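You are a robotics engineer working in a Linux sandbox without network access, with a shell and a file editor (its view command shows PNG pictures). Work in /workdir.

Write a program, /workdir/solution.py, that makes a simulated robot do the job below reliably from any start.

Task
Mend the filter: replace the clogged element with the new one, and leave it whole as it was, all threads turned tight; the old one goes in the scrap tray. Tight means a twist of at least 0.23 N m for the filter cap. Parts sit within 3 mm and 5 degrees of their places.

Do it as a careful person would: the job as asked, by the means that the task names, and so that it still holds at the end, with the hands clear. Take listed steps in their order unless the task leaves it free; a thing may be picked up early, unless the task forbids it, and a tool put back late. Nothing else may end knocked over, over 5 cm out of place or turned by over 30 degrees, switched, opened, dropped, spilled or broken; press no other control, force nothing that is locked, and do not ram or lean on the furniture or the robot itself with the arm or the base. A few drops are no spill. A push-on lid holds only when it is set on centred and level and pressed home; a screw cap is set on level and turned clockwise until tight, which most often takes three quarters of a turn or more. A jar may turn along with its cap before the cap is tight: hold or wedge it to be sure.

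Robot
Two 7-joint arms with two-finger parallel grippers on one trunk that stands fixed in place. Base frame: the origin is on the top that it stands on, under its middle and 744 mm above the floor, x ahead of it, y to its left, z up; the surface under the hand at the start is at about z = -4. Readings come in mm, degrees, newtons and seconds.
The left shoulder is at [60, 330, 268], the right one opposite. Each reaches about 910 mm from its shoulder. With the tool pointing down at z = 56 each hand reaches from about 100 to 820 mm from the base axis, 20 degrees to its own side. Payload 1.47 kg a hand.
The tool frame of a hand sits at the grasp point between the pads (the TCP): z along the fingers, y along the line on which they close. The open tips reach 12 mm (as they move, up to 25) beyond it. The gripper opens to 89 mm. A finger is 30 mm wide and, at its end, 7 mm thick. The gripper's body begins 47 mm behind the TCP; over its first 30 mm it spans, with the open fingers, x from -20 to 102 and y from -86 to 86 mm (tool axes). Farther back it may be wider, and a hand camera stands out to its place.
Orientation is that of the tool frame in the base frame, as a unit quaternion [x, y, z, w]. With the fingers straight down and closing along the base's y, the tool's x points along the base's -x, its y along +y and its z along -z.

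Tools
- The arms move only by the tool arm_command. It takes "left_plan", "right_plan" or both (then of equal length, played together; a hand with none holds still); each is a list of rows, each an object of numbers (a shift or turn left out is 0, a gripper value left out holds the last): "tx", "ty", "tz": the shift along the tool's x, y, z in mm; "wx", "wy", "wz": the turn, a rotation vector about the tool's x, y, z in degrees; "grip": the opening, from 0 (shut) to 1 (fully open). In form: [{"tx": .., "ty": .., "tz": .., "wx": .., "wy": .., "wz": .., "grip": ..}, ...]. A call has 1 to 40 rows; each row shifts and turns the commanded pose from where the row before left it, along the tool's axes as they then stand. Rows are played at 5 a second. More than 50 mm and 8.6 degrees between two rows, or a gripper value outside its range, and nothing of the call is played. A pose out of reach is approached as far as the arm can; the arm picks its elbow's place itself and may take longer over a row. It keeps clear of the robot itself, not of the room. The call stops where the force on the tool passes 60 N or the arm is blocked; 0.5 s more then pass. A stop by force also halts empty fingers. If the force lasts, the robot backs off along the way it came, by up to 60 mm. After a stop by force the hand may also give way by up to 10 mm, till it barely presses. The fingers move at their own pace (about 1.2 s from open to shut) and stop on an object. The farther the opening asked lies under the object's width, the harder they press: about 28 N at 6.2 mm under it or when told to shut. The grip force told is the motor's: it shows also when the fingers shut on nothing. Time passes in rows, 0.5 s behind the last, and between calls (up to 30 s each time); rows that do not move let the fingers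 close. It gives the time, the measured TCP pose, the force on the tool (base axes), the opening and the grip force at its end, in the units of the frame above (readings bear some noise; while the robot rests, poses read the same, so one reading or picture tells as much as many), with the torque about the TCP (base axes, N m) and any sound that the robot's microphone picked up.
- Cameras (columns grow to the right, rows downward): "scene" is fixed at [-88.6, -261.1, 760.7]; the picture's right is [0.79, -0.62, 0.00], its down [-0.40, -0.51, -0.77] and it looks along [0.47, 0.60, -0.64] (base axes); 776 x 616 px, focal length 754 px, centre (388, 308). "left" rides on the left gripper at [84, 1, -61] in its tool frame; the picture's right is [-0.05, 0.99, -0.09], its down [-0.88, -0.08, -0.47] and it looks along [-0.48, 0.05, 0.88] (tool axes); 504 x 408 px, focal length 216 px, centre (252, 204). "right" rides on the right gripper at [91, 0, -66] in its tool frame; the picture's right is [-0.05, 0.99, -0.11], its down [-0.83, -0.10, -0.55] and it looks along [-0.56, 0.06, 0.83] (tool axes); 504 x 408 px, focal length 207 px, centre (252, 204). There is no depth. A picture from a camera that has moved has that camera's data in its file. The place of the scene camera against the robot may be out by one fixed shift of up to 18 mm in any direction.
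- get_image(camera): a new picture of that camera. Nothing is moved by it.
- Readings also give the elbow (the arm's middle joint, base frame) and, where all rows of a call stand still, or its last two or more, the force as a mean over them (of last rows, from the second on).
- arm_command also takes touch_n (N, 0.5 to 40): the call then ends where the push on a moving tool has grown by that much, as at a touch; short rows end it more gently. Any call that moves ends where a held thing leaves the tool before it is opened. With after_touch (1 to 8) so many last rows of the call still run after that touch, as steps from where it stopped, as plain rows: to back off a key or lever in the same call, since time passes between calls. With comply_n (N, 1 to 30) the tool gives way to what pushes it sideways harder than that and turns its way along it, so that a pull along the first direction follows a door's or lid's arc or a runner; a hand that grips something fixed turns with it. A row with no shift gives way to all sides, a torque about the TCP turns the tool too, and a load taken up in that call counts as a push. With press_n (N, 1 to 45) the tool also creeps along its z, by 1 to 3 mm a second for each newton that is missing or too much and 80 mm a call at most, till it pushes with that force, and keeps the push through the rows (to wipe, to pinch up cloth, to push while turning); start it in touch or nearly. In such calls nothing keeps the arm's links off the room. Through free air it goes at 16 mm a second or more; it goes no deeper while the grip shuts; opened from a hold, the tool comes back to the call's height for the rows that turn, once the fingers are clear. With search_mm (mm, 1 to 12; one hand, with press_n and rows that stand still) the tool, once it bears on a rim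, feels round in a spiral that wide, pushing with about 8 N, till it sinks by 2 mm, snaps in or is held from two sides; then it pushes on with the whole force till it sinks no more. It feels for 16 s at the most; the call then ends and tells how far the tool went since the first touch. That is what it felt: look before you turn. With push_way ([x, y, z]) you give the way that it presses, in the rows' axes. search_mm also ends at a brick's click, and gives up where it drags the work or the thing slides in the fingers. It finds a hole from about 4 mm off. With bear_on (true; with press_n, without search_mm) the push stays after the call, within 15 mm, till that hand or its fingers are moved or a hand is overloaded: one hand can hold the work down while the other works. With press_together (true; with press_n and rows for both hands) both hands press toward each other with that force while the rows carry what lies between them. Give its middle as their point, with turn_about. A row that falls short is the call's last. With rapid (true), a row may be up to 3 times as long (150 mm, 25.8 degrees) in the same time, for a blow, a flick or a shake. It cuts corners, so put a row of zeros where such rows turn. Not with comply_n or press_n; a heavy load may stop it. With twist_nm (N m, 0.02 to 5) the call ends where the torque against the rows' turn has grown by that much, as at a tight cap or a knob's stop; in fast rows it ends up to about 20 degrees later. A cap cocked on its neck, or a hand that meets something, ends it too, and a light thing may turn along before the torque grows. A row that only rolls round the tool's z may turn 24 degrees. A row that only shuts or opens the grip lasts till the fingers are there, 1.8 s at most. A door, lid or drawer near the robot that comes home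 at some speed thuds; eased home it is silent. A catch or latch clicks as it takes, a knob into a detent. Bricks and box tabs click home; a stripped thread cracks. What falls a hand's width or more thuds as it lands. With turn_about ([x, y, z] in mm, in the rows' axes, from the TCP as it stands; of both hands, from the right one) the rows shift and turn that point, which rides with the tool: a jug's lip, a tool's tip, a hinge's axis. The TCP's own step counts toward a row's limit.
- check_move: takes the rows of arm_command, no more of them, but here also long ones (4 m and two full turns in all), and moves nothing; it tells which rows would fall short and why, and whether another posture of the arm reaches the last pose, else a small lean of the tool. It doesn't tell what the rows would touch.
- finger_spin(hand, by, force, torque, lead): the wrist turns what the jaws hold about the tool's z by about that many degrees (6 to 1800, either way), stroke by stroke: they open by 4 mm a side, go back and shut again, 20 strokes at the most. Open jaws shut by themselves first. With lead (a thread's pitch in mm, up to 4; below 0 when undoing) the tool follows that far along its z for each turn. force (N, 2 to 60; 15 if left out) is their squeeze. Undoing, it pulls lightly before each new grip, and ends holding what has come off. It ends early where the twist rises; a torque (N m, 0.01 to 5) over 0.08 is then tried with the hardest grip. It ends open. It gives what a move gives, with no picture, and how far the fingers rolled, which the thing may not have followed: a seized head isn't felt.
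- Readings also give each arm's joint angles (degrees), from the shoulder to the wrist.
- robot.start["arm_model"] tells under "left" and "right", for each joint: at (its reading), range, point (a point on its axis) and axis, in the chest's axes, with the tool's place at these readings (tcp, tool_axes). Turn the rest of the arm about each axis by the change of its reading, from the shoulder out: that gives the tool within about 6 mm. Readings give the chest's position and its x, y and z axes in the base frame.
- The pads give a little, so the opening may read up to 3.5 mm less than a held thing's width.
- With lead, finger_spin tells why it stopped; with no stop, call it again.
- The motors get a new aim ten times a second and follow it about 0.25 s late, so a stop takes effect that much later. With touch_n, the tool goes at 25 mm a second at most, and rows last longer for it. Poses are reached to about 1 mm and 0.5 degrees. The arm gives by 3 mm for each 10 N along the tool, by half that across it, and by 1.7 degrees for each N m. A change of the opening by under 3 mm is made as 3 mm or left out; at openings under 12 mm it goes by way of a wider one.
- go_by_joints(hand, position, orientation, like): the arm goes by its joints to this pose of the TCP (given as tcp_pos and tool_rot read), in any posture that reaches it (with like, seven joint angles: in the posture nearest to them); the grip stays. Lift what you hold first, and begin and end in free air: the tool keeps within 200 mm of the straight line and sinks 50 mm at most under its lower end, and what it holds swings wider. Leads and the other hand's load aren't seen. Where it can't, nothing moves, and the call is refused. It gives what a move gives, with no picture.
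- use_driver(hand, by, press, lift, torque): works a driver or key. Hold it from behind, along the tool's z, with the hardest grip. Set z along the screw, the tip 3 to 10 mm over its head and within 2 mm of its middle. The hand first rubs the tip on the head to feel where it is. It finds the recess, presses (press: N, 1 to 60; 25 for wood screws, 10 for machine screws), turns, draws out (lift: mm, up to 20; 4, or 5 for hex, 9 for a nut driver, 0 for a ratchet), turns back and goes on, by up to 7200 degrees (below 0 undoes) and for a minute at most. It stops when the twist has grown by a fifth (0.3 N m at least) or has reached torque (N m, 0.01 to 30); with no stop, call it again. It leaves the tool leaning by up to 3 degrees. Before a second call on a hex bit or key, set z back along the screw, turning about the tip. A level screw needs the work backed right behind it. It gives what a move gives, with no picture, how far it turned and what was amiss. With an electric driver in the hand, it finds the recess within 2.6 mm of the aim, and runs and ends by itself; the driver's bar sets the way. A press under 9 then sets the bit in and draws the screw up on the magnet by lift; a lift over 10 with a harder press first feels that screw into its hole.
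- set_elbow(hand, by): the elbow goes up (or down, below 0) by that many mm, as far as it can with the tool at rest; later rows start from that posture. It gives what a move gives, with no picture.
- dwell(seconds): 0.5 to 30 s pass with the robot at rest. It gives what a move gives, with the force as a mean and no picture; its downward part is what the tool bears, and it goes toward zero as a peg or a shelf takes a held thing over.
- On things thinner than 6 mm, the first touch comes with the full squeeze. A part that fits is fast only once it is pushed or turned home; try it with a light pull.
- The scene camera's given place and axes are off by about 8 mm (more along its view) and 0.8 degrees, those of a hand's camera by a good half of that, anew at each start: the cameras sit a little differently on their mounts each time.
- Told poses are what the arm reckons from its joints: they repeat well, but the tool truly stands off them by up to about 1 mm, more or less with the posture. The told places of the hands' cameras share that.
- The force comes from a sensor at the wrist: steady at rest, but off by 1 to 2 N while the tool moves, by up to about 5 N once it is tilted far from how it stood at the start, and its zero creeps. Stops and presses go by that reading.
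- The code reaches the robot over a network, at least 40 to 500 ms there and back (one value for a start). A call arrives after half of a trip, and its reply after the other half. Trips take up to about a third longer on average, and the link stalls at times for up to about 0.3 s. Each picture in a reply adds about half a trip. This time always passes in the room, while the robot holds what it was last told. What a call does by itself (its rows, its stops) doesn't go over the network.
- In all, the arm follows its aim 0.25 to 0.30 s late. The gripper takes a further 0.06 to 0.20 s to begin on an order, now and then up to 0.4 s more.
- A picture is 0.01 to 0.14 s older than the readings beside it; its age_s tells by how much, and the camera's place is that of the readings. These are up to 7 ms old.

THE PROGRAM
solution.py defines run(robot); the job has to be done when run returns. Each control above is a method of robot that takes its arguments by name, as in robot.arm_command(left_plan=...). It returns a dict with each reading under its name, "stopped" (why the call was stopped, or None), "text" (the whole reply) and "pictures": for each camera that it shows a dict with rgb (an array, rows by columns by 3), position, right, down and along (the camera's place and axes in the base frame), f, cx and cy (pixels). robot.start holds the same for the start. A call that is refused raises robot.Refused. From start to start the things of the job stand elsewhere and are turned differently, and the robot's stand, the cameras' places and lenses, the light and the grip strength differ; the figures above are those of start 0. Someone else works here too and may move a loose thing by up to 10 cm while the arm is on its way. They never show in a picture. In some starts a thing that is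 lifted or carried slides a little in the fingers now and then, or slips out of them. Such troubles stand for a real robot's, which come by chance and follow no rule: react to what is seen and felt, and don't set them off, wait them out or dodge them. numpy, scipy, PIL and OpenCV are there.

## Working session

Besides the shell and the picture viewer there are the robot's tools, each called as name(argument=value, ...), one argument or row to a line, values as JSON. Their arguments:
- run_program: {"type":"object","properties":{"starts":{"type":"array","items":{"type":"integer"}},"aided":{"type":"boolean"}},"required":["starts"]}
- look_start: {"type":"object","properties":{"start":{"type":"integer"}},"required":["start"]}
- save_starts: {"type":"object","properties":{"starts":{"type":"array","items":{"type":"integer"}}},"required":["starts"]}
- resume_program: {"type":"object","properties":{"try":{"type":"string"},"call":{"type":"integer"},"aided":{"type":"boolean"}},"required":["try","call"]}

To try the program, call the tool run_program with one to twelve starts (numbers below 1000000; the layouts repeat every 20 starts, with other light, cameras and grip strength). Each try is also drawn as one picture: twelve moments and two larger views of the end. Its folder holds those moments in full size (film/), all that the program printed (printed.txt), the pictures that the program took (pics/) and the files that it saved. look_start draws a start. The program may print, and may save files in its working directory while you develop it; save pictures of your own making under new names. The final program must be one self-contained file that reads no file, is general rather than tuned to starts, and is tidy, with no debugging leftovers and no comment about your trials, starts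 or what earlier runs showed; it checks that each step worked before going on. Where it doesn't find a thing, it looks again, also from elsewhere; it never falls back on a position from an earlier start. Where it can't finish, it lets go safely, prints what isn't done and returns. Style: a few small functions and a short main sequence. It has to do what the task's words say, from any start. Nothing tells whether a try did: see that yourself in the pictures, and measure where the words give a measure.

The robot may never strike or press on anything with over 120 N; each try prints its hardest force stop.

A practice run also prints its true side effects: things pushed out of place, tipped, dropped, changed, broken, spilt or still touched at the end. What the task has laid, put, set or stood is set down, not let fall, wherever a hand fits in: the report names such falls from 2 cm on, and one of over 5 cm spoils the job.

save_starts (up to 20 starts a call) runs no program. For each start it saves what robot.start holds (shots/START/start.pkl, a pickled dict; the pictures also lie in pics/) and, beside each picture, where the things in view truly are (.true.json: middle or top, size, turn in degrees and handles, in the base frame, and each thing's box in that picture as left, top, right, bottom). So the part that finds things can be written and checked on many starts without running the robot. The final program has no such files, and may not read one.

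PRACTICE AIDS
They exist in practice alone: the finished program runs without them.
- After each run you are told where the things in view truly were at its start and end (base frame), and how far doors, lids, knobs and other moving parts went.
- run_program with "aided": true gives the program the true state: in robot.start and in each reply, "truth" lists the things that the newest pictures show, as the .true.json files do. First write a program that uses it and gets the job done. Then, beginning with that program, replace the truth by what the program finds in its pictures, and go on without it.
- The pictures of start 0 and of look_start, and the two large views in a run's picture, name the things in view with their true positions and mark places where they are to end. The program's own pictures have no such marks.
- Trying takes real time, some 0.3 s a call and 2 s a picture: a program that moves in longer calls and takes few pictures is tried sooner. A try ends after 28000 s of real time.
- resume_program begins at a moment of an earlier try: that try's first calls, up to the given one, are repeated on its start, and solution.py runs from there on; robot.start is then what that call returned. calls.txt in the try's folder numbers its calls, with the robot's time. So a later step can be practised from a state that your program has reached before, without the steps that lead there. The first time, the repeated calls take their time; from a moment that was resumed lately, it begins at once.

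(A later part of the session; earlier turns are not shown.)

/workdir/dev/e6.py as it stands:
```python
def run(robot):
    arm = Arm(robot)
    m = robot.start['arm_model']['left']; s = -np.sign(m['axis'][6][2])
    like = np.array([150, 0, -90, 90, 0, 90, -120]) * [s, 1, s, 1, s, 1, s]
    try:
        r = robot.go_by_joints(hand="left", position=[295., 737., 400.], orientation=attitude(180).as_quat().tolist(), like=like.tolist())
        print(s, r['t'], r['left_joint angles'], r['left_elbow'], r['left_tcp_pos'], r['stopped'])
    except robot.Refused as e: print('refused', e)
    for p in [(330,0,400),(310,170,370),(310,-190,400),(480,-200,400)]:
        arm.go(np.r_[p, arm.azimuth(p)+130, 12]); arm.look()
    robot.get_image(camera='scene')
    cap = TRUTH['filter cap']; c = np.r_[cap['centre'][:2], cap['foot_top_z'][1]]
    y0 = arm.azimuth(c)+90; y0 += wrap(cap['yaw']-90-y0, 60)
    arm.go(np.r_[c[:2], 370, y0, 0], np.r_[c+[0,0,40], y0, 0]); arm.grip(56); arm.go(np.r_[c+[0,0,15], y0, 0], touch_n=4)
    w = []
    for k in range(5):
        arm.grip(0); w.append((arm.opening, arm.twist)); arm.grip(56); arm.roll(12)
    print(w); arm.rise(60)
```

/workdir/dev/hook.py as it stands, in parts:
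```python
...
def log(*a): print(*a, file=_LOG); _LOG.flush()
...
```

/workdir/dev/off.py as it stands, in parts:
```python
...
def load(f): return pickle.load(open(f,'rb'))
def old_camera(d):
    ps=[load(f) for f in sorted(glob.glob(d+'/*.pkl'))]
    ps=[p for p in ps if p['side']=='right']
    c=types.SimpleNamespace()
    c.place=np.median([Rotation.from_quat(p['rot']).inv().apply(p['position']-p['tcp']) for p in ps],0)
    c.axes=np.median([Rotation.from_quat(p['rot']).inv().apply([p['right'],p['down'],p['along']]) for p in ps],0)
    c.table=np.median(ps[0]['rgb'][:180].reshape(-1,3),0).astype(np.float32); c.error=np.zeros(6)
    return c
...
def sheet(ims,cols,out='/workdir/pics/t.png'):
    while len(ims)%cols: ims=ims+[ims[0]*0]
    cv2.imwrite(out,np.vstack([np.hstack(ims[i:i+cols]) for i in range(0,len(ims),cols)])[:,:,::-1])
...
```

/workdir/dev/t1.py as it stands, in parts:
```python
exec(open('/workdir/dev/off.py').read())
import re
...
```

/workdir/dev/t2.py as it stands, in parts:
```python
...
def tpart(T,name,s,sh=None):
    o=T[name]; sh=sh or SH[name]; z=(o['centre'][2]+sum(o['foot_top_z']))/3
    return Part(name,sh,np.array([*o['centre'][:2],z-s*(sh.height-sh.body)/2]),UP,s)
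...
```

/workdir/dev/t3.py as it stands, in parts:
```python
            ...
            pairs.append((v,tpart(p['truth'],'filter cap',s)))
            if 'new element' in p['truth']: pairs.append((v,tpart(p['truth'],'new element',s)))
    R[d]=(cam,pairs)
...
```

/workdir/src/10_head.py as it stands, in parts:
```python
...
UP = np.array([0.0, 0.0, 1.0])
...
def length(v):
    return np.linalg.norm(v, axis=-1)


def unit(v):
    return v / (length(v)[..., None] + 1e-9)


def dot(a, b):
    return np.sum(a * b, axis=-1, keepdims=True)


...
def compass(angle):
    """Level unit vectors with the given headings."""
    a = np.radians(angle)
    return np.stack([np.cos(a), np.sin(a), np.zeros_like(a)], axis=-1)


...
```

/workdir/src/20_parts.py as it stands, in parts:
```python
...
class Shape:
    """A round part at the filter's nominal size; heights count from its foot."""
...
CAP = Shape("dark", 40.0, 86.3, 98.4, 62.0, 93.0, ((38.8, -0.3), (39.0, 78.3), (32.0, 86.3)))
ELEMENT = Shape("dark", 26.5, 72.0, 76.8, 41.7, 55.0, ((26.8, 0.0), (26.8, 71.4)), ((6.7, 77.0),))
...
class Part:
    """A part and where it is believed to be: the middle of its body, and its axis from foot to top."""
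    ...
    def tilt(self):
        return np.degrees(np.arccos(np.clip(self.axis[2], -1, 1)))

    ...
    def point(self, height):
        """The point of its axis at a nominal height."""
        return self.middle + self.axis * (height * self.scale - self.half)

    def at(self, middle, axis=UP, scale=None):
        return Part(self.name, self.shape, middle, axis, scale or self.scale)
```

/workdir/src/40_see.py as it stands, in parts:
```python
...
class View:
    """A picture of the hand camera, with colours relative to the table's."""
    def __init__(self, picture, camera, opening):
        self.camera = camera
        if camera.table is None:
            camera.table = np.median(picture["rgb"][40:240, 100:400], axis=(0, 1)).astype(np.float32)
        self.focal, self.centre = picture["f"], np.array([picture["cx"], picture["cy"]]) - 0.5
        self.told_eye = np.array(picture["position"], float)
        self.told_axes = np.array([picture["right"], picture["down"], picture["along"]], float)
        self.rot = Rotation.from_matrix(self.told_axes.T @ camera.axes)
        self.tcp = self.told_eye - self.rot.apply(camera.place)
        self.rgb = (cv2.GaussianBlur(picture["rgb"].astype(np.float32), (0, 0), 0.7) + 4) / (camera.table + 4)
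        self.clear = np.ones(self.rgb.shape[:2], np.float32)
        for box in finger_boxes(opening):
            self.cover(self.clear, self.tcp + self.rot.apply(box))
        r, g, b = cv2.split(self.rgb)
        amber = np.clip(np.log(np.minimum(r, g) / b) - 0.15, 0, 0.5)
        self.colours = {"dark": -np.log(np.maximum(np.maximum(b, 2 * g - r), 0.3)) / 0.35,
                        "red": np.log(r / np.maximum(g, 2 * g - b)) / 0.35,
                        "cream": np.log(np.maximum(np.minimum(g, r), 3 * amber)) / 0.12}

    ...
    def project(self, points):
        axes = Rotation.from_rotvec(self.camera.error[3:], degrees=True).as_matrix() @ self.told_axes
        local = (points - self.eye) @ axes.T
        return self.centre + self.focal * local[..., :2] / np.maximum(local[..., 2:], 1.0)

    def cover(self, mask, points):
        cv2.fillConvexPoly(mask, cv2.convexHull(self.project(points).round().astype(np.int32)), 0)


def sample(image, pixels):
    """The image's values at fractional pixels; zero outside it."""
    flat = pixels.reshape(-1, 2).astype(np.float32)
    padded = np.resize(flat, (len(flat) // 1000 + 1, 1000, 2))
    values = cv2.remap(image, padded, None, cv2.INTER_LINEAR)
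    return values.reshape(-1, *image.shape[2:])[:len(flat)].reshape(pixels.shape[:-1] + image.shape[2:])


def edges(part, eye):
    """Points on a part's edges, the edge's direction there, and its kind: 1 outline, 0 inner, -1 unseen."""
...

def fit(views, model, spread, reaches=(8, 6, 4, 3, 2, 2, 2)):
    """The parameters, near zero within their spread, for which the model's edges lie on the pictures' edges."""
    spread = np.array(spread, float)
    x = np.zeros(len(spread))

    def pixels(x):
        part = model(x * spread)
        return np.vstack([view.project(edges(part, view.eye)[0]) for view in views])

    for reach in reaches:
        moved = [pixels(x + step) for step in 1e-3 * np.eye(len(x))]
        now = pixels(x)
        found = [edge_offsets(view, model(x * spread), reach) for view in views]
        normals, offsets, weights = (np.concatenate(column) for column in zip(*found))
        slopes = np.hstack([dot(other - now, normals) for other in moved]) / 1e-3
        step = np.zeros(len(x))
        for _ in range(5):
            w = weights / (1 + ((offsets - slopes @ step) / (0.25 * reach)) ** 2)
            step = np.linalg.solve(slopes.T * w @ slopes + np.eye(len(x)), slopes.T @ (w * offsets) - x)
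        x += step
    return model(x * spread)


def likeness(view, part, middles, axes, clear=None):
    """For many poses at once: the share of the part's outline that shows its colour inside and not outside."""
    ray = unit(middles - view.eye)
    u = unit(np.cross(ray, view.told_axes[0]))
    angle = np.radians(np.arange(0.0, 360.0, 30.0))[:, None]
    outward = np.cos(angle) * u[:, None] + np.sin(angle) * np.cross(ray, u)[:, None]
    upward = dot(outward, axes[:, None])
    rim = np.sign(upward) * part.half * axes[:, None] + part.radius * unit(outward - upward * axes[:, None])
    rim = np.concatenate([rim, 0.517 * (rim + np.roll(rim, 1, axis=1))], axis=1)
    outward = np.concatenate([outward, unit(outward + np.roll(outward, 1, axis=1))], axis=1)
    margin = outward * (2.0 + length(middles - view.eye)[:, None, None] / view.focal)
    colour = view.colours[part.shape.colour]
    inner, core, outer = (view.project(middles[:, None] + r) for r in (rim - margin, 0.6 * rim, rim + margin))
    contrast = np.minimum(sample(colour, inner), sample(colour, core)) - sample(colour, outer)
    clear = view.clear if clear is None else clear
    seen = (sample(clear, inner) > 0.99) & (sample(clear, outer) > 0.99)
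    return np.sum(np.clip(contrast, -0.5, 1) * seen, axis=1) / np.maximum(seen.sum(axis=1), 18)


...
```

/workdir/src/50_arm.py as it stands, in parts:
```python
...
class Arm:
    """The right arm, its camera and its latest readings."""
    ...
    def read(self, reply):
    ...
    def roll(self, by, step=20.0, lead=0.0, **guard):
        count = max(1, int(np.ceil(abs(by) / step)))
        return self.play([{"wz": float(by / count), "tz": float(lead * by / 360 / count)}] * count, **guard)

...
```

View /workdir/pics/t.png

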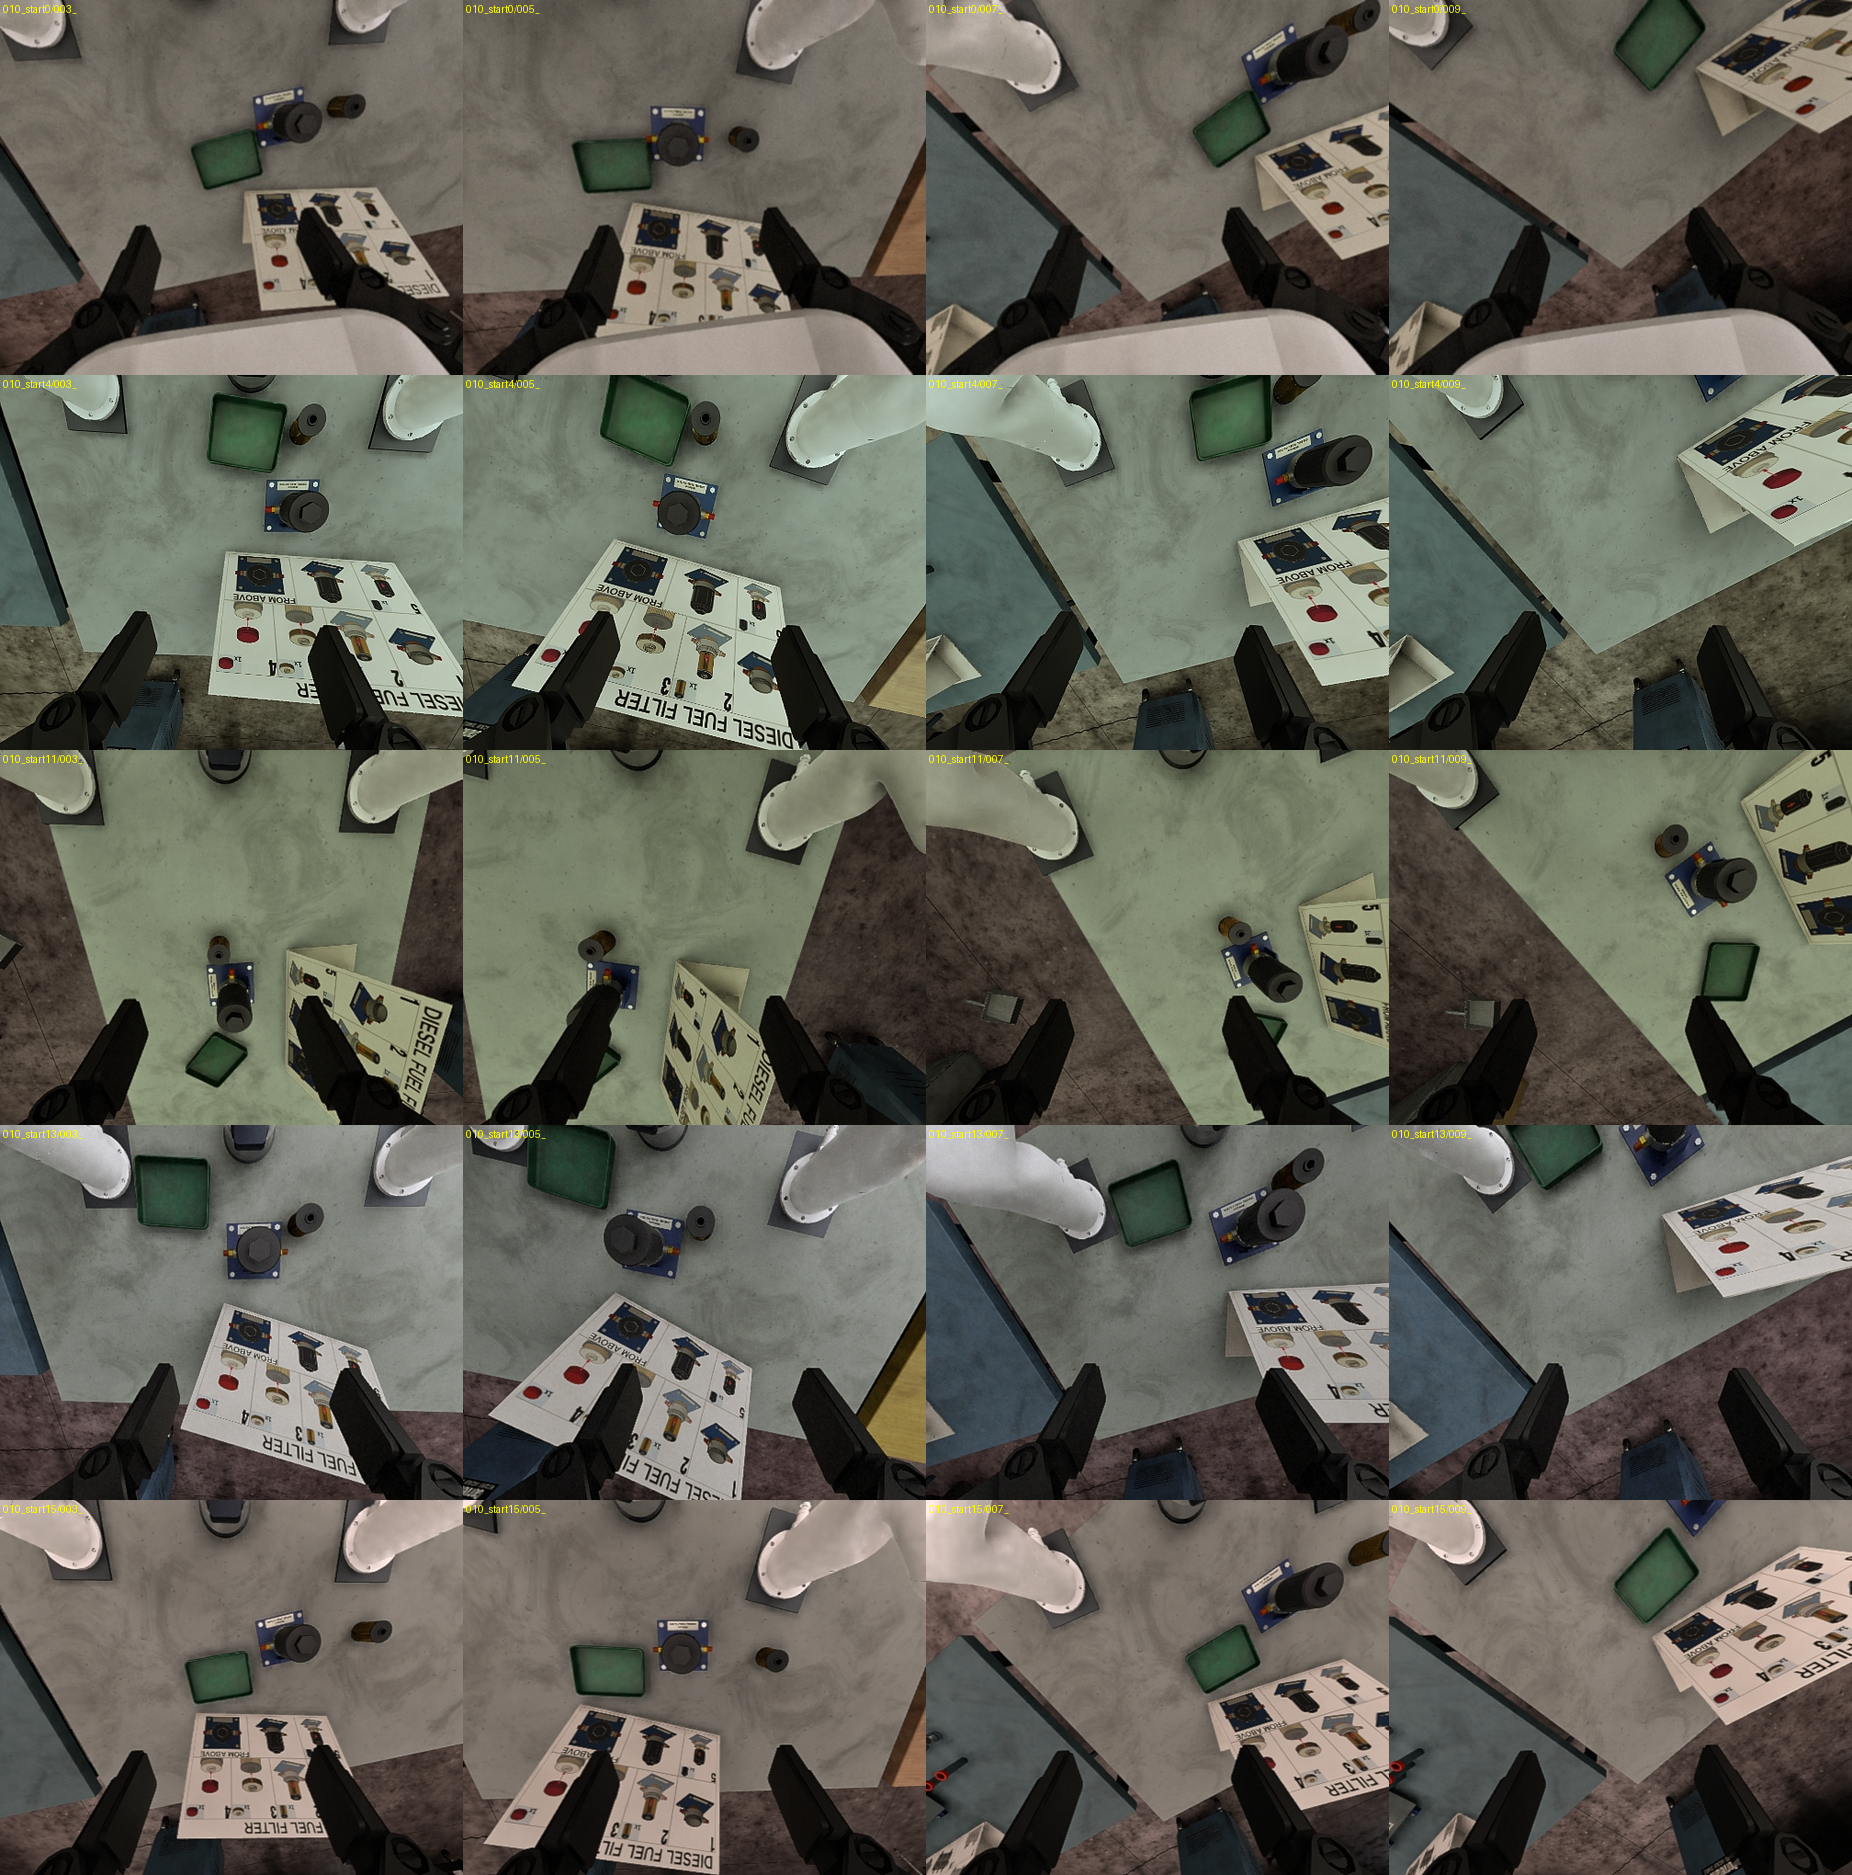

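```bash
cd /workdir && python - <<'E'
s=open('src/40_see.py').read()
a=s.index('def likeness(')
s=s[:a]+'''def outline_contrast(view, part, middles, axes):
    """For many poses at once, at points round the outline: how much more of the part's colour is inside."""
    ray = unit(middles - view.eye)
    u = unit(np.cross(ray, view.told_axes[0]))
    angle = np.radians(np.arange(15.0, 360.0, 30.0))[:, None]
    outward = np.cos(angle) * u[:, None] + np.sin(angle) * np.cross(ray, u)[:, None]
    upward = dot(outward, axes[:, None])
    rim = np.sign(upward) * part.half * axes[:, None] + part.radius * unit(outward - upward * axes[:, None])
    rim = np.concatenate([rim, 0.51 * (rim + np.roll(rim, 1, axis=1))], axis=1)
    outward = np.concatenate([outward, unit(outward + np.roll(outward, 1, axis=1))], axis=1)
    margin = outward * (0.12 * part.radius + length(middles - view.eye)[:, None, None] / view.focal)
    colour = view.colours[part.shape.colour]
    inner, core, outer = (view.project(middles[:, None] + r) for r in (rim - margin, 0.6 * rim, rim + margin))
    contrast = np.minimum(sample(colour, inner), sample(colour, core)) - np.maximum(sample(colour, outer), -0.3)
    return np.clip(contrast, -0.3, 1), (sample(view.clear, inner) > 0.99) & (sample(view.clear, outer) > 0.99)


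def likeness(views, part, middles, axes):
    """From 0 to 1: how well the pictures show the part in each of these poses."""
    contrast, seen = np.concatenate([outline_contrast(view, part, middles, axes) for view in views], axis=2)
    return np.sum(contrast * seen, axis=1) / np.maximum(seen.sum(axis=1), 18 * min(len(views), 2))


def best_match(views, part, middles, axes, loose=True):
    """The likeliest of these poses, improved by random trials; a loose part may also rise and tilt."""
    random = np.random.default_rng(0)
    for spread in (0.3, 0.2, 0.12, 0.07, 0.04, 0):
        scores = likeness(views, part, middles, axes)
        best = np.argsort(-scores)[:30]
        middles, axes = np.tile(middles[best], (30, 1)), np.tile(axes[best], (30, 1))
        noise = random.normal(0, spread, (2, len(middles) - len(best), 3))
        middles[len(best):] += noise[0] * part.radius * [0.6, 0.6, 0.6 * loose]
        axes[len(best):] = unit(axes[len(best):] + noise[1] * loose)
    return part.at(middles[0], axes[0]), scores.max()


def shows_colour(views, part, points):
    """Which points have the part's colour in most pictures that show them."""
    votes = [sample(view.clear * np.sign(view.colours[part.shape.colour] - 0.6), view.project(points)) for view in views]
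    return np.sum(votes, axis=0) > 0.5


def disc(size):
    return cv2.getStructuringElement(cv2.MORPH_ELLIPSE, (size, size))


def bare_table(view):
    """Mask of the large plain areas that have the table's colour."""
    logs = np.log(cv2.GaussianBlur(view.rgb, (0, 0), 1.2))
    grey = logs.mean(axis=2)
    tint = length(logs - grey[..., None])
    plain = (abs(grey) < 0.4) & (tint < 0.1) & (cv2.morphologyEx(grey, cv2.MORPH_GRADIENT, disc(5)) < 0.12)
    plain = cv2.morphologyEx((plain * view.clear).astype(np.uint8), cv2.MORPH_CLOSE, disc(3))
    _, labels, stats, _ = cv2.connectedComponentsWithStats(cv2.erode(plain, disc(11)))
    large = (stats[labels, cv2.CC_STAT_AREA] > 3000) & (labels > 0)
    return cv2.dilate(large.astype(np.float32), disc(15))


def green(view):
    r, g, b = cv2.split(view.rgb)
    return view.clear * ((g > 1.25 * r) & (g > 1.1 * b))


'''
open('src/40_see.py','w').write(s)
E
cat >> dev/off.py <<'E'
class FakeRobot:
    def __init__(s,d): s.start=load(d+'/start.pk')
def camera_of(d): return Arm(FakeRobot(d)).camera
E
cat > dev/t4.py <<'E'
exec(open('/workdir/dev/off.py').read())
import time
ims=[]
for d in sorted(glob.glob('/workdir/runs/010*')):
    cam=camera_of(d); ps=[load(f) for f in sorted(glob.glob(d+'/00*.pkl'))]
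    views=[View(p,cam,p['width']) for p in ps]; T=ps[-1]['truth']
    G=np.moveaxis(np.mgrid[-50:950:5,-600:600:5,-4:-3],0,-1)[:,:,0].astype(float)
    free=sum(sample(bare_table(v),v.project(G))>.5 for v in views)
    gr=sum(sample(green(v),v.project(G+[0,0,15]))>.5 for v in views)
    im=np.dstack([(free>0)*100+free*30]*3).astype(np.uint8); im[gr>0]=0; im[...,1]+=(gr*60).astype(np.uint8)
    o=T['leaflet']; box=cv2.boxPoints((o['centre'][:2],o['size'][:2],o['yaw'])); cv2.polylines(im,[((box+[50,600])/5)[:,::-1].astype(np.int32)],True,(255,0,0))
    ims.append(cv2.resize(im,None,fx=1.9,fy=1.9,interpolation=cv2.INTER_NEAREST))
    out=[]
    for name,sh,z in (('filter cap',CAP,105),('new element',ELEMENT,36)):
        t=time.time(); part=Part(name,sh); M=G[::2,::2].reshape(-1,3)+[0,0,z]; M=M[shows_colour(views,part,M)]
        A=np.tile(UP,(len(M),1)); b,s=best_match(views,part,M,A,False)
        far=length(M[:,:2]-T[name]['centre'][:2])>70; b2,s2=best_match(views,part,M[far],A[far],True)
        b3,s3=best_match(views,part,M,A,True)
        out+=[len(M),(b.middle[:2]-T[name]['centre'][:2]).round(),round(s,2),round(s3,2),round(b3.tilt),'2nd',round(s2,2),b2.middle.round(),round(time.time()-t,1),'|']
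        for v in views: v.cover(v.clear,edges(b,v.eye)[0])
    print(d[-7:],*out)
sheet(ims,4)
E
python dev/t4.py
```

```text
_start0 1654 [-8.  4.] 0.7 0.87 19 2nd 0.65 [762. -74. 106.] 0.4 | 2053 [-3.  2.] 1.0 1.0 2 2nd 0.79 [516. 169.  41.] 0.4 |
_start1 2592 [2. 2.] 0.74 0.87 26 2nd 0.74 [ 442. -193.   76.] 0.4 | 2277 [-1.  5.] 1.0 1.0 6 2nd 0.84 [ 462. -198.   32.] 0.4 |
start11 4147 [-4. -2.] 0.81 0.86 11 2nd 0.68 [691. -30.  94.] 0.6 | 4197 [-2. -4.] 0.87 0.88 8 2nd 0.84 [502.  28.  28.] 0.6 |
start12 2244 [-0. -4.] 0.76 0.92 9 2nd 0.77 [510.  57.  79.] 0.4 | 2303 [-1. -3.] 1.0 1.0 2 2nd 0.79 [264. 136.  34.] 0.4 |
start13 3899 [-1.  0.] 0.61 0.7 10 2nd 0.68 [ 42. -18.  67.] 0.6 | 3224 [-1.  3.] 0.93 0.96 10 2nd 0.82 [266.   5.  35.] 0.5 |
start15 2538 [ 5. -7.] 0.74 0.96 10 2nd 0.59 [519. -27.  71.] 0.4 | 1970 [ 5. -6.] 1.0 1.0 9 2nd 0.77 [522. -20.  39.] 0.4 |
start17 2995 [-6. -4.] 0.95 0.99 7 2nd 0.66 [ 506. -178.   88.] 0.5 | 2591 [ 2. -6.] 0.99 1.0 2 2nd 0.78 [ 526. -190.   44.] 0.4 |
_start2 3285 [ 2. -2.] 0.72 0.83 25 2nd 0.65 [ 490. -169.   93.] 0.5 | 3045 [-0.  2.] 1.0 1.0 5 2nd 0.83 [ 518. -188.   41.] 0.5 |
_start3 2671 [1. 0.] 0.85 0.88 4 2nd 0.65 [ 446. -177.   88.] 0.4 | 2517 [2. 2.] 0.96 0.98 3 2nd 0.88 [ 458. -204.   40.] 0.4 |
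_start4 2936 [-2. -7.] 0.8 0.96 4 2nd 0.71 [105.  94.  79.] 0.5 | 2423 [-1.  3.] 0.9 0.93 3 2nd 0.82 [297.  88.  27.] 0.4 |
_start6 3448 [3. 2.] 0.85 0.91 12 2nd 0.75 [398.  54.  80.] 0.5 | 3100 [-0. -1.] 1.0 1.0 3 2nd 0.81 [402.  80.  42.] 0.4 |
_start9 2486 [-0. -0.] 0.8 0.85 6 2nd 0.74 [ 872. -157.   93.] 0.4 | 2222 [-4. -5.] 1.0 1.0 2 2nd 0.84 [426.  46.  41.] 0.4 |
```

View /workdir/pics/t.png

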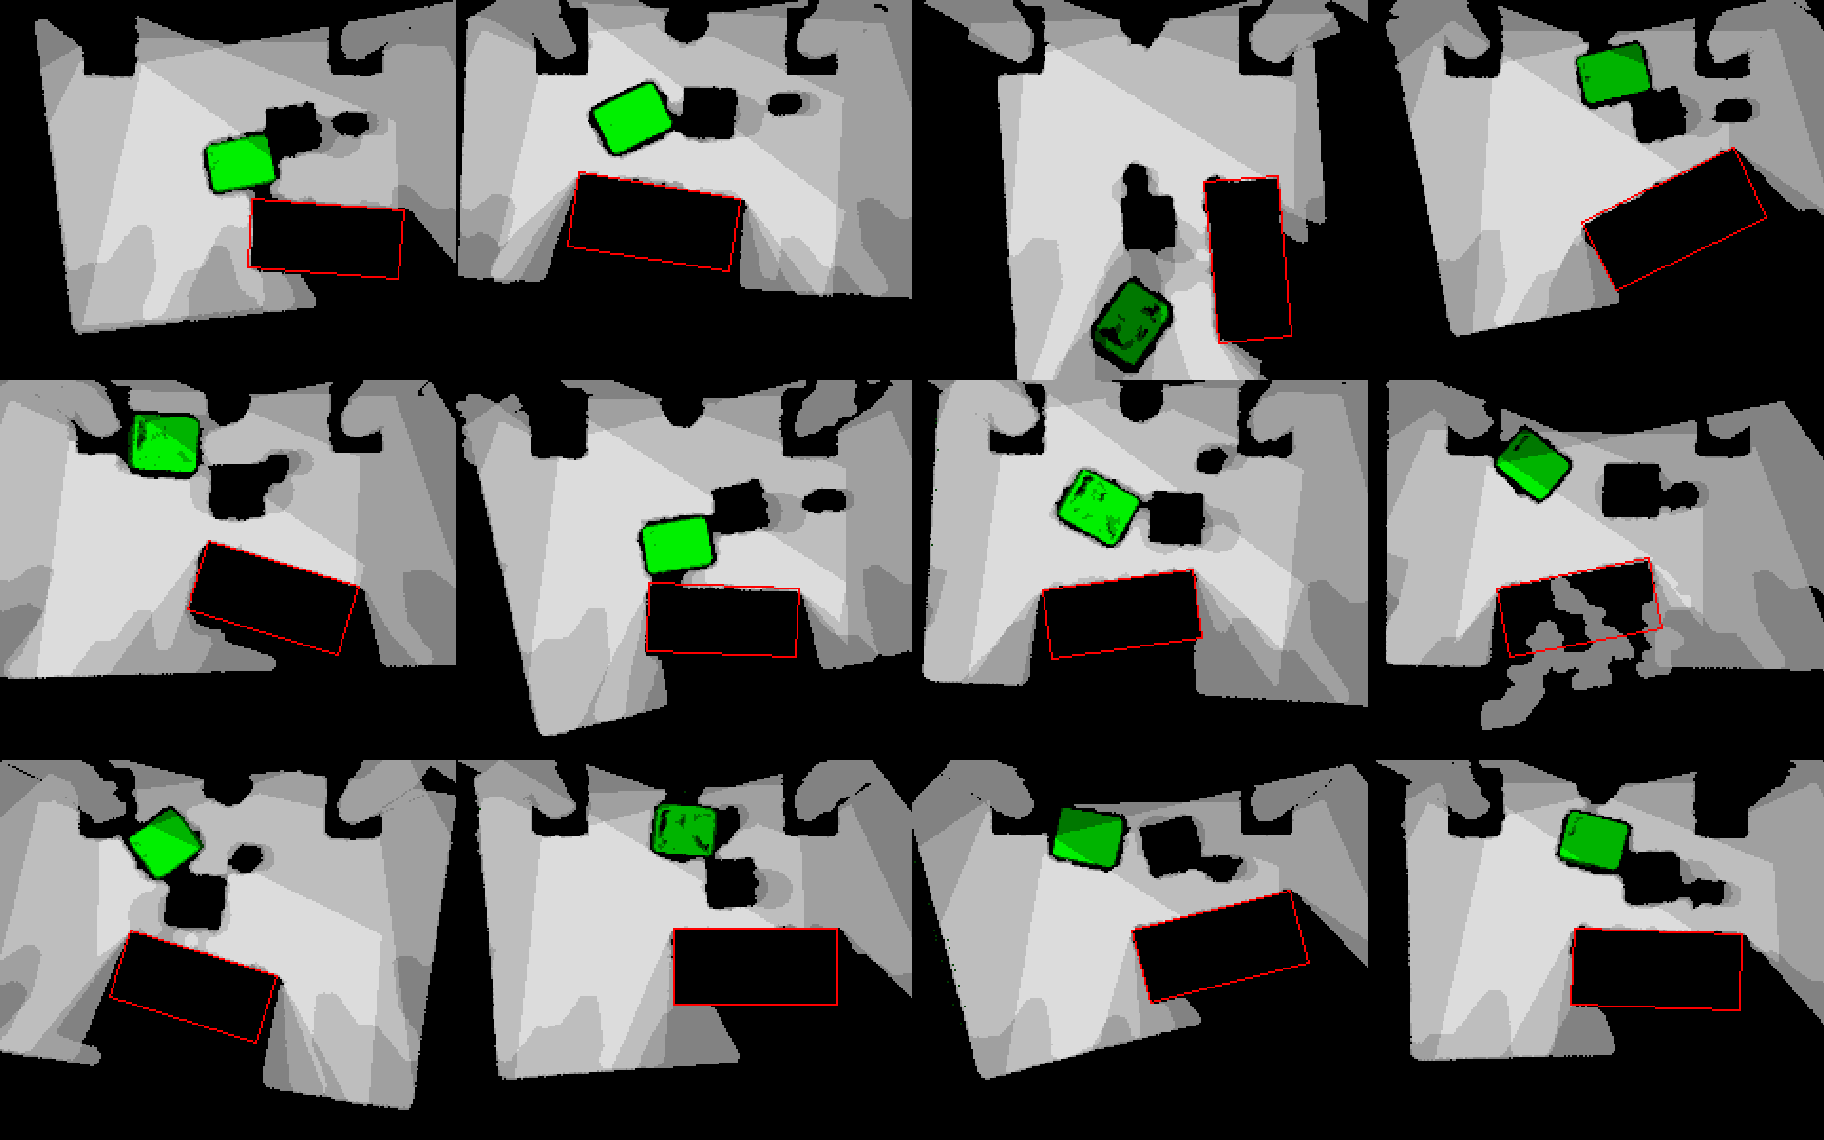

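```bash
cd /workdir && cat > dev/t5.py <<'E'
exec(open('/workdir/dev/off.py').read())
ims=[]
for d in sorted(glob.glob('/workdir/runs/010*')):
    cam=camera_of(d); ps=[load(f) for f in sorted(glob.glob(d+'/00*.pkl'))]
    views=[View(p,cam,p['width']) for p in ps]; T=ps[-1]['truth']; v=views[0]
    c=np.array(T['filter cap']['centre']); n=np.array(T['new element']['centre']); ring=compass(np.arange(0,360,5.))
    med=lambda P: np.median(sample(v.rgb,v.project(P)),0)
    pl=sample(v.rgb,v.project(c*[1,1,0]+ring*55)); pl=pl[np.argsort(pl[:,0]-pl[:,2])[:25]]
    o=T['leaflet']; L=sample(v.rgb,v.project(np.array(o['centre'])+ring*50)); L=np.median(L[np.argsort(-L.sum(1))[:25]],0)
    print(d[-7:],cam.table,'cap',med(c+[0,0,37]+ring*26),'el',med(n+[0,0,34]+ring*18),'plate',np.median(pl,0),'tray',med(np.array(T['diesel scrap']['top'])+ring*30),'paper',L,'tbl',np.array([np.percentile(w.rgb.mean(2)[bare_table(w)>0],[5,50,95]) for w in views[:1]]))
    if d.endswith(('t2','t13','t3')):
        r,g,b=cv2.split(v.rgb); logs=np.log(cv2.GaussianBlur(v.rgb,(0,0),1.2)); grey=logs.mean(2)
        dk=-np.log(np.maximum(b+2*np.maximum(np.maximum(b,g)-r-.04,0),.3))/.35
        to=lambda x: np.dstack([np.clip(x*255,0,255).astype(np.uint8)]*3)
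        ims+=[ps[0]['rgb'],to(v.colours['dark']/4+.1),to(dk/4+.1),to(cv2.morphologyEx(grey,cv2.MORPH_GRADIENT,disc(5))/.2)]
sheet([cv2.resize(i,None,fx=.92,fy=.92) for i in ims],4)
E
python dev/t5.py
```

```text
_start0 [107. 101.  92.] cap [0.41 0.41 0.42] el [0.36 0.35 0.35] plate [0.48 0.53 0.71] tray [0.55 0.8  0.64] paper [1.   1.01 1.08] tbl [[0.89 1.05 1.16]]
_start1 [108.  99.  90.] cap [0.42 0.4  0.38] el [0.41 0.4  0.37] plate [0.31 0.41 0.54] tray [0.47 0.71 0.51] paper [1.67 1.62 1.51] tbl [[0.92 1.06 1.27]]
start11 [122. 130. 105.] cap [0.4  0.38 0.39] el [0.48 0.45 0.47] plate [0.3  0.34 0.56] tray [0.46 0.59 0.49] paper [1.29 1.22 1.2 ] tbl [[0.89 1.03 1.15]]
start12 [112. 119. 123.] cap [0.35 0.34 0.36] el [0.44 0.43 0.45] plate [0.36 0.49 0.61] tray [0.47 0.68 0.54] paper [1.01 0.9  0.83] tbl [[0.88 1.06 1.17]]
start13 [119. 123. 115.] cap [0.49 0.45 0.49] el [0.51 0.49 0.52] plate [0.3  0.33 0.51] tray [0.44 0.63 0.53] paper [1.55 1.46 1.53] tbl [[0.83 1.05 1.24]]
start15 [118. 109. 101.] cap [0.41 0.4  0.41] el [0.4 0.4 0.4] plate [0.32 0.36 0.6 ] tray [0.54 0.83 0.67] paper [1.57 1.51 1.51] tbl [[0.91 1.05 1.17]]
start17 [156. 146. 138.] cap [0.41 0.4  0.4 ] el [0.37 0.37 0.37] plate [0.36 0.45 0.66] tray [0.57 0.77 0.6 ] paper [1.3  1.27 1.27] tbl [[0.92 1.07 1.21]]
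_start2 [122. 117. 106.] cap [0.38 0.38 0.39] el [0.37 0.37 0.38] plate [0.24 0.27 0.54] tray [0.38 0.55 0.43] paper [1.34 1.3  1.29] tbl [[0.92 1.06 1.21]]
_start3 [157. 147. 155.] cap [0.41 0.39 0.41] el [0.46 0.45 0.47] plate [0.31 0.36 0.63] tray [0.44 0.66 0.51] paper [1.61 1.58 1.58] tbl [[0.89 1.03 1.23]]
_start4 [115. 126. 111.] cap [0.43 0.4  0.39] el [0.53 0.52 0.52] plate [0.38 0.45 0.59] tray [0.63 0.82 0.65] paper [1.49 1.44 1.46] tbl [[0.89 1.04 1.17]]
_start6 [100.  93.  76.] cap [0.4  0.4  0.41] el [0.33 0.33 0.33] plate [0.23 0.36 0.65] tray [0.43 0.74 0.53] paper [1.73 1.71 1.7 ] tbl [[0.87 1.07 1.22]]
_start9 [88. 92. 82.] cap [0.48 0.46 0.47] el [0.41 0.39 0.4 ] plate [0.38 0.44 0.69] tray [0.53 0.76 0.56] paper [1.87 1.78 1.71] tbl [[0.9  1.07 1.27]]
```

View /workdir/pics/t.png

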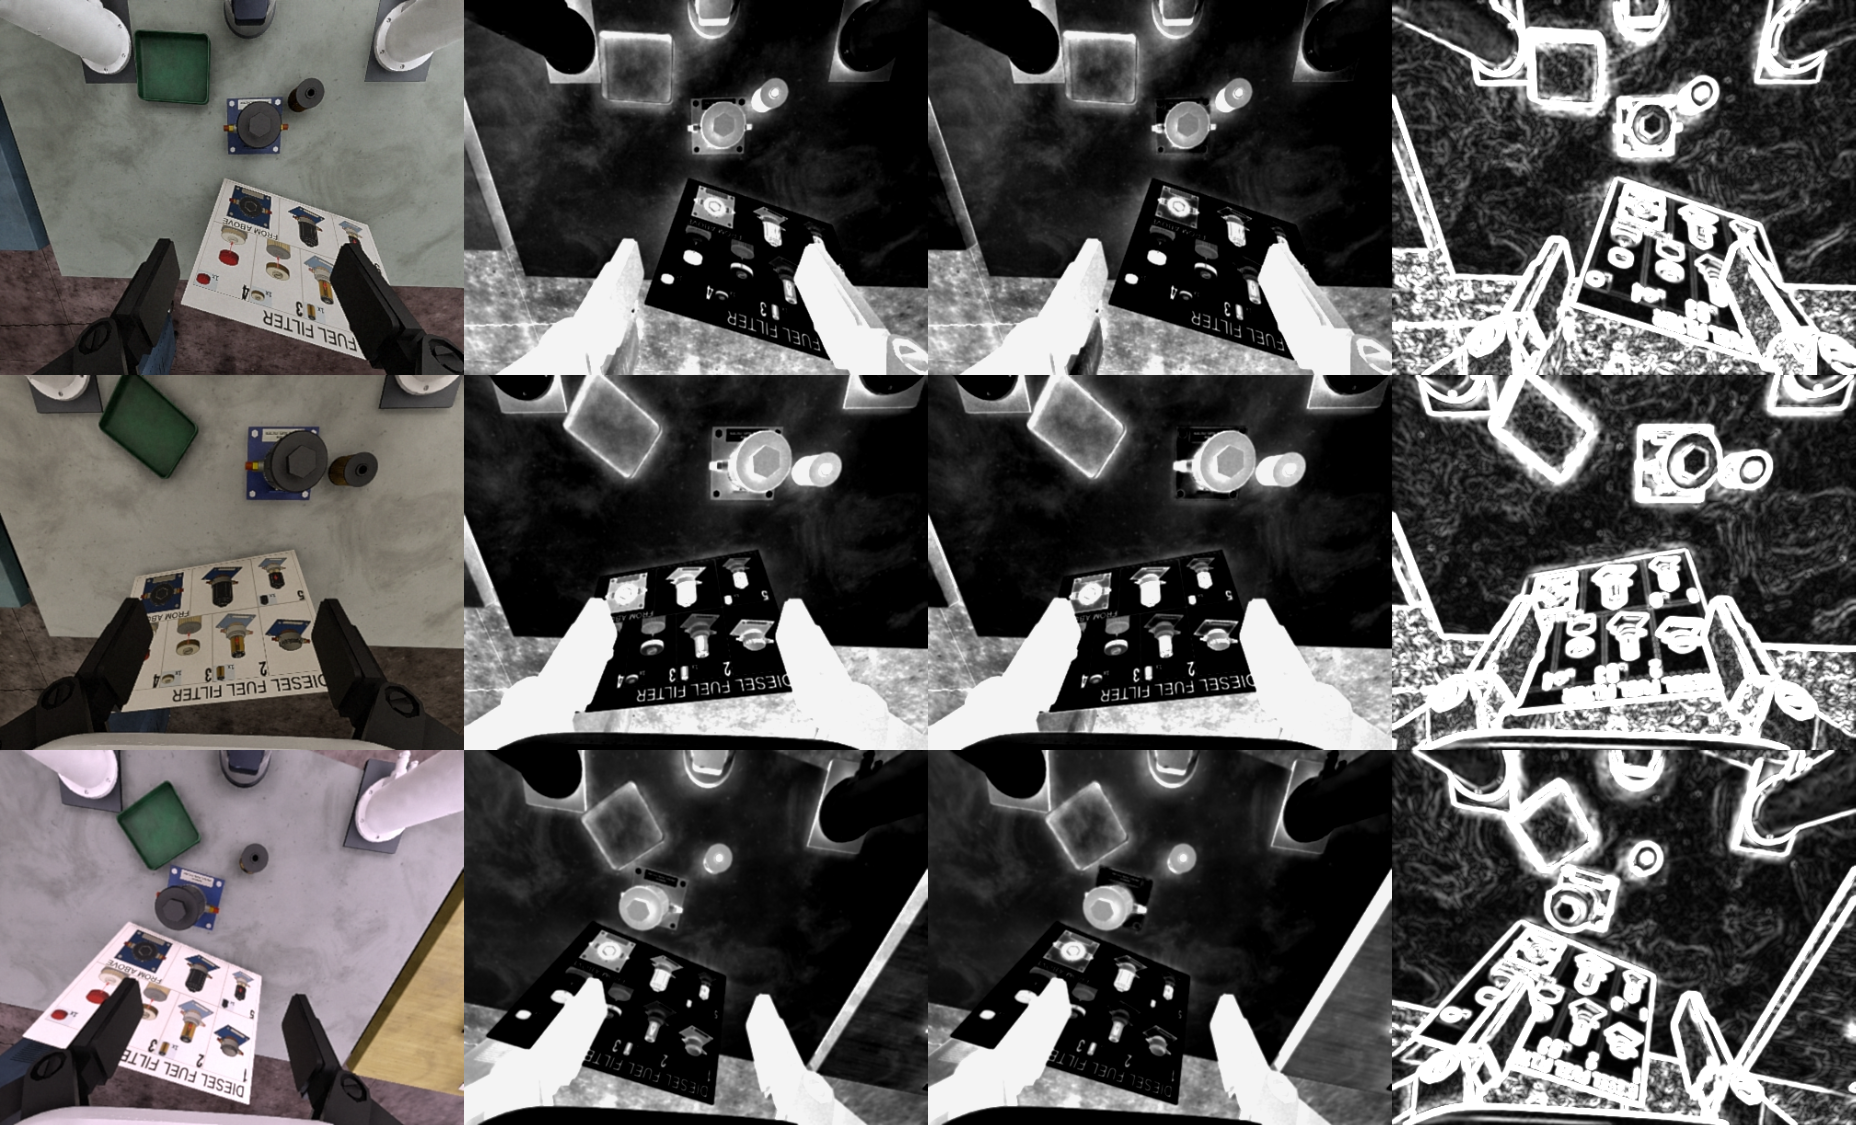

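```bash
cd /workdir && python - <<'E'
s=open('src/40_see.py').read()
s=s.replace('''-np.log(np.maximum(np.maximum(b, 2 * g - r), 0.3)) / 0.35''','''-np.log(np.maximum(b + 2.5 * cool, 0.4)) / 0.35''')
s=s.replace('''        self.colours =''','''        cool = np.maximum(np.maximum(g, b) - r - 0.04, 0)
        self.colours =''')
s=s.replace('''    plain = (abs(grey) < 0.4) &''','''    plain = (abs(grey + 0.05 - np.median(grey[:240])) < 0.3) &''').replace('disc(11)','disc(15)').replace('large.astype(np.float32), disc(15)','large.astype(np.float32), disc(19)').replace('g > 1.25 * r) & (g > 1.1 * b','g > 1.17 * r) & (g > 1.08 * b')
s=s.replace('''def outline_contrast(''','''def refine(views, part, loose=True):
    """The part's pose fitted to the pictures; only a loose part may rise and tilt."""
    spread = [8, 8, 8, 0.2, 0.2, 0.2] if loose else [8, 8, 0, 0, 0, 0]
    return fit(views, lambda x: part.at(part.middle + x[:3], unit(part.axis + x[3:])), spread)


def outline_contrast(''')
s=s.replace("reaches=(8, 6, 4, 3, 2, 2, 2)","reaches=(5, 4, 3, 2, 2, 2)")
open('src/40_see.py','w').write(s)
s=open('src/20_parts.py').read()
s=s.replace('''HEX =''','''HOUSING = Shape("grey", 36.0, 72.0, 72.0, 0.0, 0.0, ())
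HEX =''')
s=s.replace('''    def at(self''','''    def surface(self, margin=0.0):
        """Points on its side."""
        u = unit(np.cross(self.axis, [0.8, 0.0, 0.6]))
        ring = compass(np.arange(0.0, 360.0, 15.0)) @ [u, np.cross(self.axis, u), self.axis]
        heights = np.linspace(0, self.shape.body, 5)[:, None, None]
        return (self.point(heights) + ring * (self.radius + margin)).reshape(-1, 3)

    def at(self''')
open('src/20_parts.py','w').write(s)
E
cat > dev/t6.py <<'E'
__name__='x'
exec(open('/workdir/dev/t2.py').read())
from copy import copy
cal=pickle.load(open('/workdir/dev/cal.pkl','rb')); ref=pickle.load(open('/workdir/dev/cal3.pkl','rb'))
def screen(view,part,others):
    for other in others:
        P=other.surface(2); off=(P-part.middle)[:,:2]
        front=(P[:,2]>part.middle[2]-part.drop+4)&(length(off)>part.radius+2)&(off@(view.eye-part.middle)[:2]>0)
        if front.any(): view.cover(view.clear,P[front])
    return view
ims=[]; rng=np.random.default_rng(0)
for d in cal:
    cam=old_camera(d); cam.error,s,ax=cal[d]; print(d)
    fs=sorted(glob.glob(d+'/*.pkl'))
    for i,f in enumerate(fs):
        m=re.search(r'\d+_grip_(.*)\.pkl',f)
        if not m or 'before' not in fs[i-1] or i+2>=len(fs): continue
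        ps=[load(g) for g in fs[i-1:i+3]]; name=m[1]
        if ps[3]['side']!='right': continue
        T=ps[1]['truth']; part=tpart(T,name,s); z0=load(fs[3])['truth']['new element']['foot_top_z'][0]
        H=Part('h',HOUSING,np.r_[ax[:2],z0+36*s],UP,s)
        vs=[View(p,cam,p['width']) for p in ps]
        for v in vs[:2]: screen(v,part,[H])
        if length((part.middle-ax)[:2])<5: part.middle[:2]=ax[:2]
        R=vs[1].rot.inv(); o=[]
        p0=part.at(part.middle+rng.normal(0,1,3)*[1,1,0])
        for v in vs[:2]:
            a=refine([v],p0,False); o+=[R.apply(a.middle-part.middle)[:2],likeness([v],a,a.middle[None],a.axis[None])]
        b=refine(vs[:2],p0); o+=['free',R.apply(b.middle-part.middle),round(b.tilt,1)]
        hm,ha=R.apply(a.middle-vs[1].tcp),R.apply(UP); o+=['y',round(hm[1],2),'hand']; r=[]
        for v in vs[1:]:
            c=refine([v],part.at(v.tcp+v.rot.apply(hm),v.rot.apply(ha))); r.append(np.r_[(v.rot.inv().apply(c.middle-v.tcp)-hm)[[0,2]],np.degrees(np.cross(ha,v.rot.inv().apply(c.axis))[1])])
        o+=[r[0].round(1),(r[1]-r[0]).round(1),(r[2]-r[0]).round(1)]
        print(f'{name[:8]:9}',*o)
E
python dev/t1.py && python dev/t6.py
```

```text
Traceback (most recent call last):
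  File "/workdir/dev/t1.py", line 17, in <module>
    t=hex_turn(views,c)
      ^^^^^^^^
NameError: name 'hex_turn' is not defined
```

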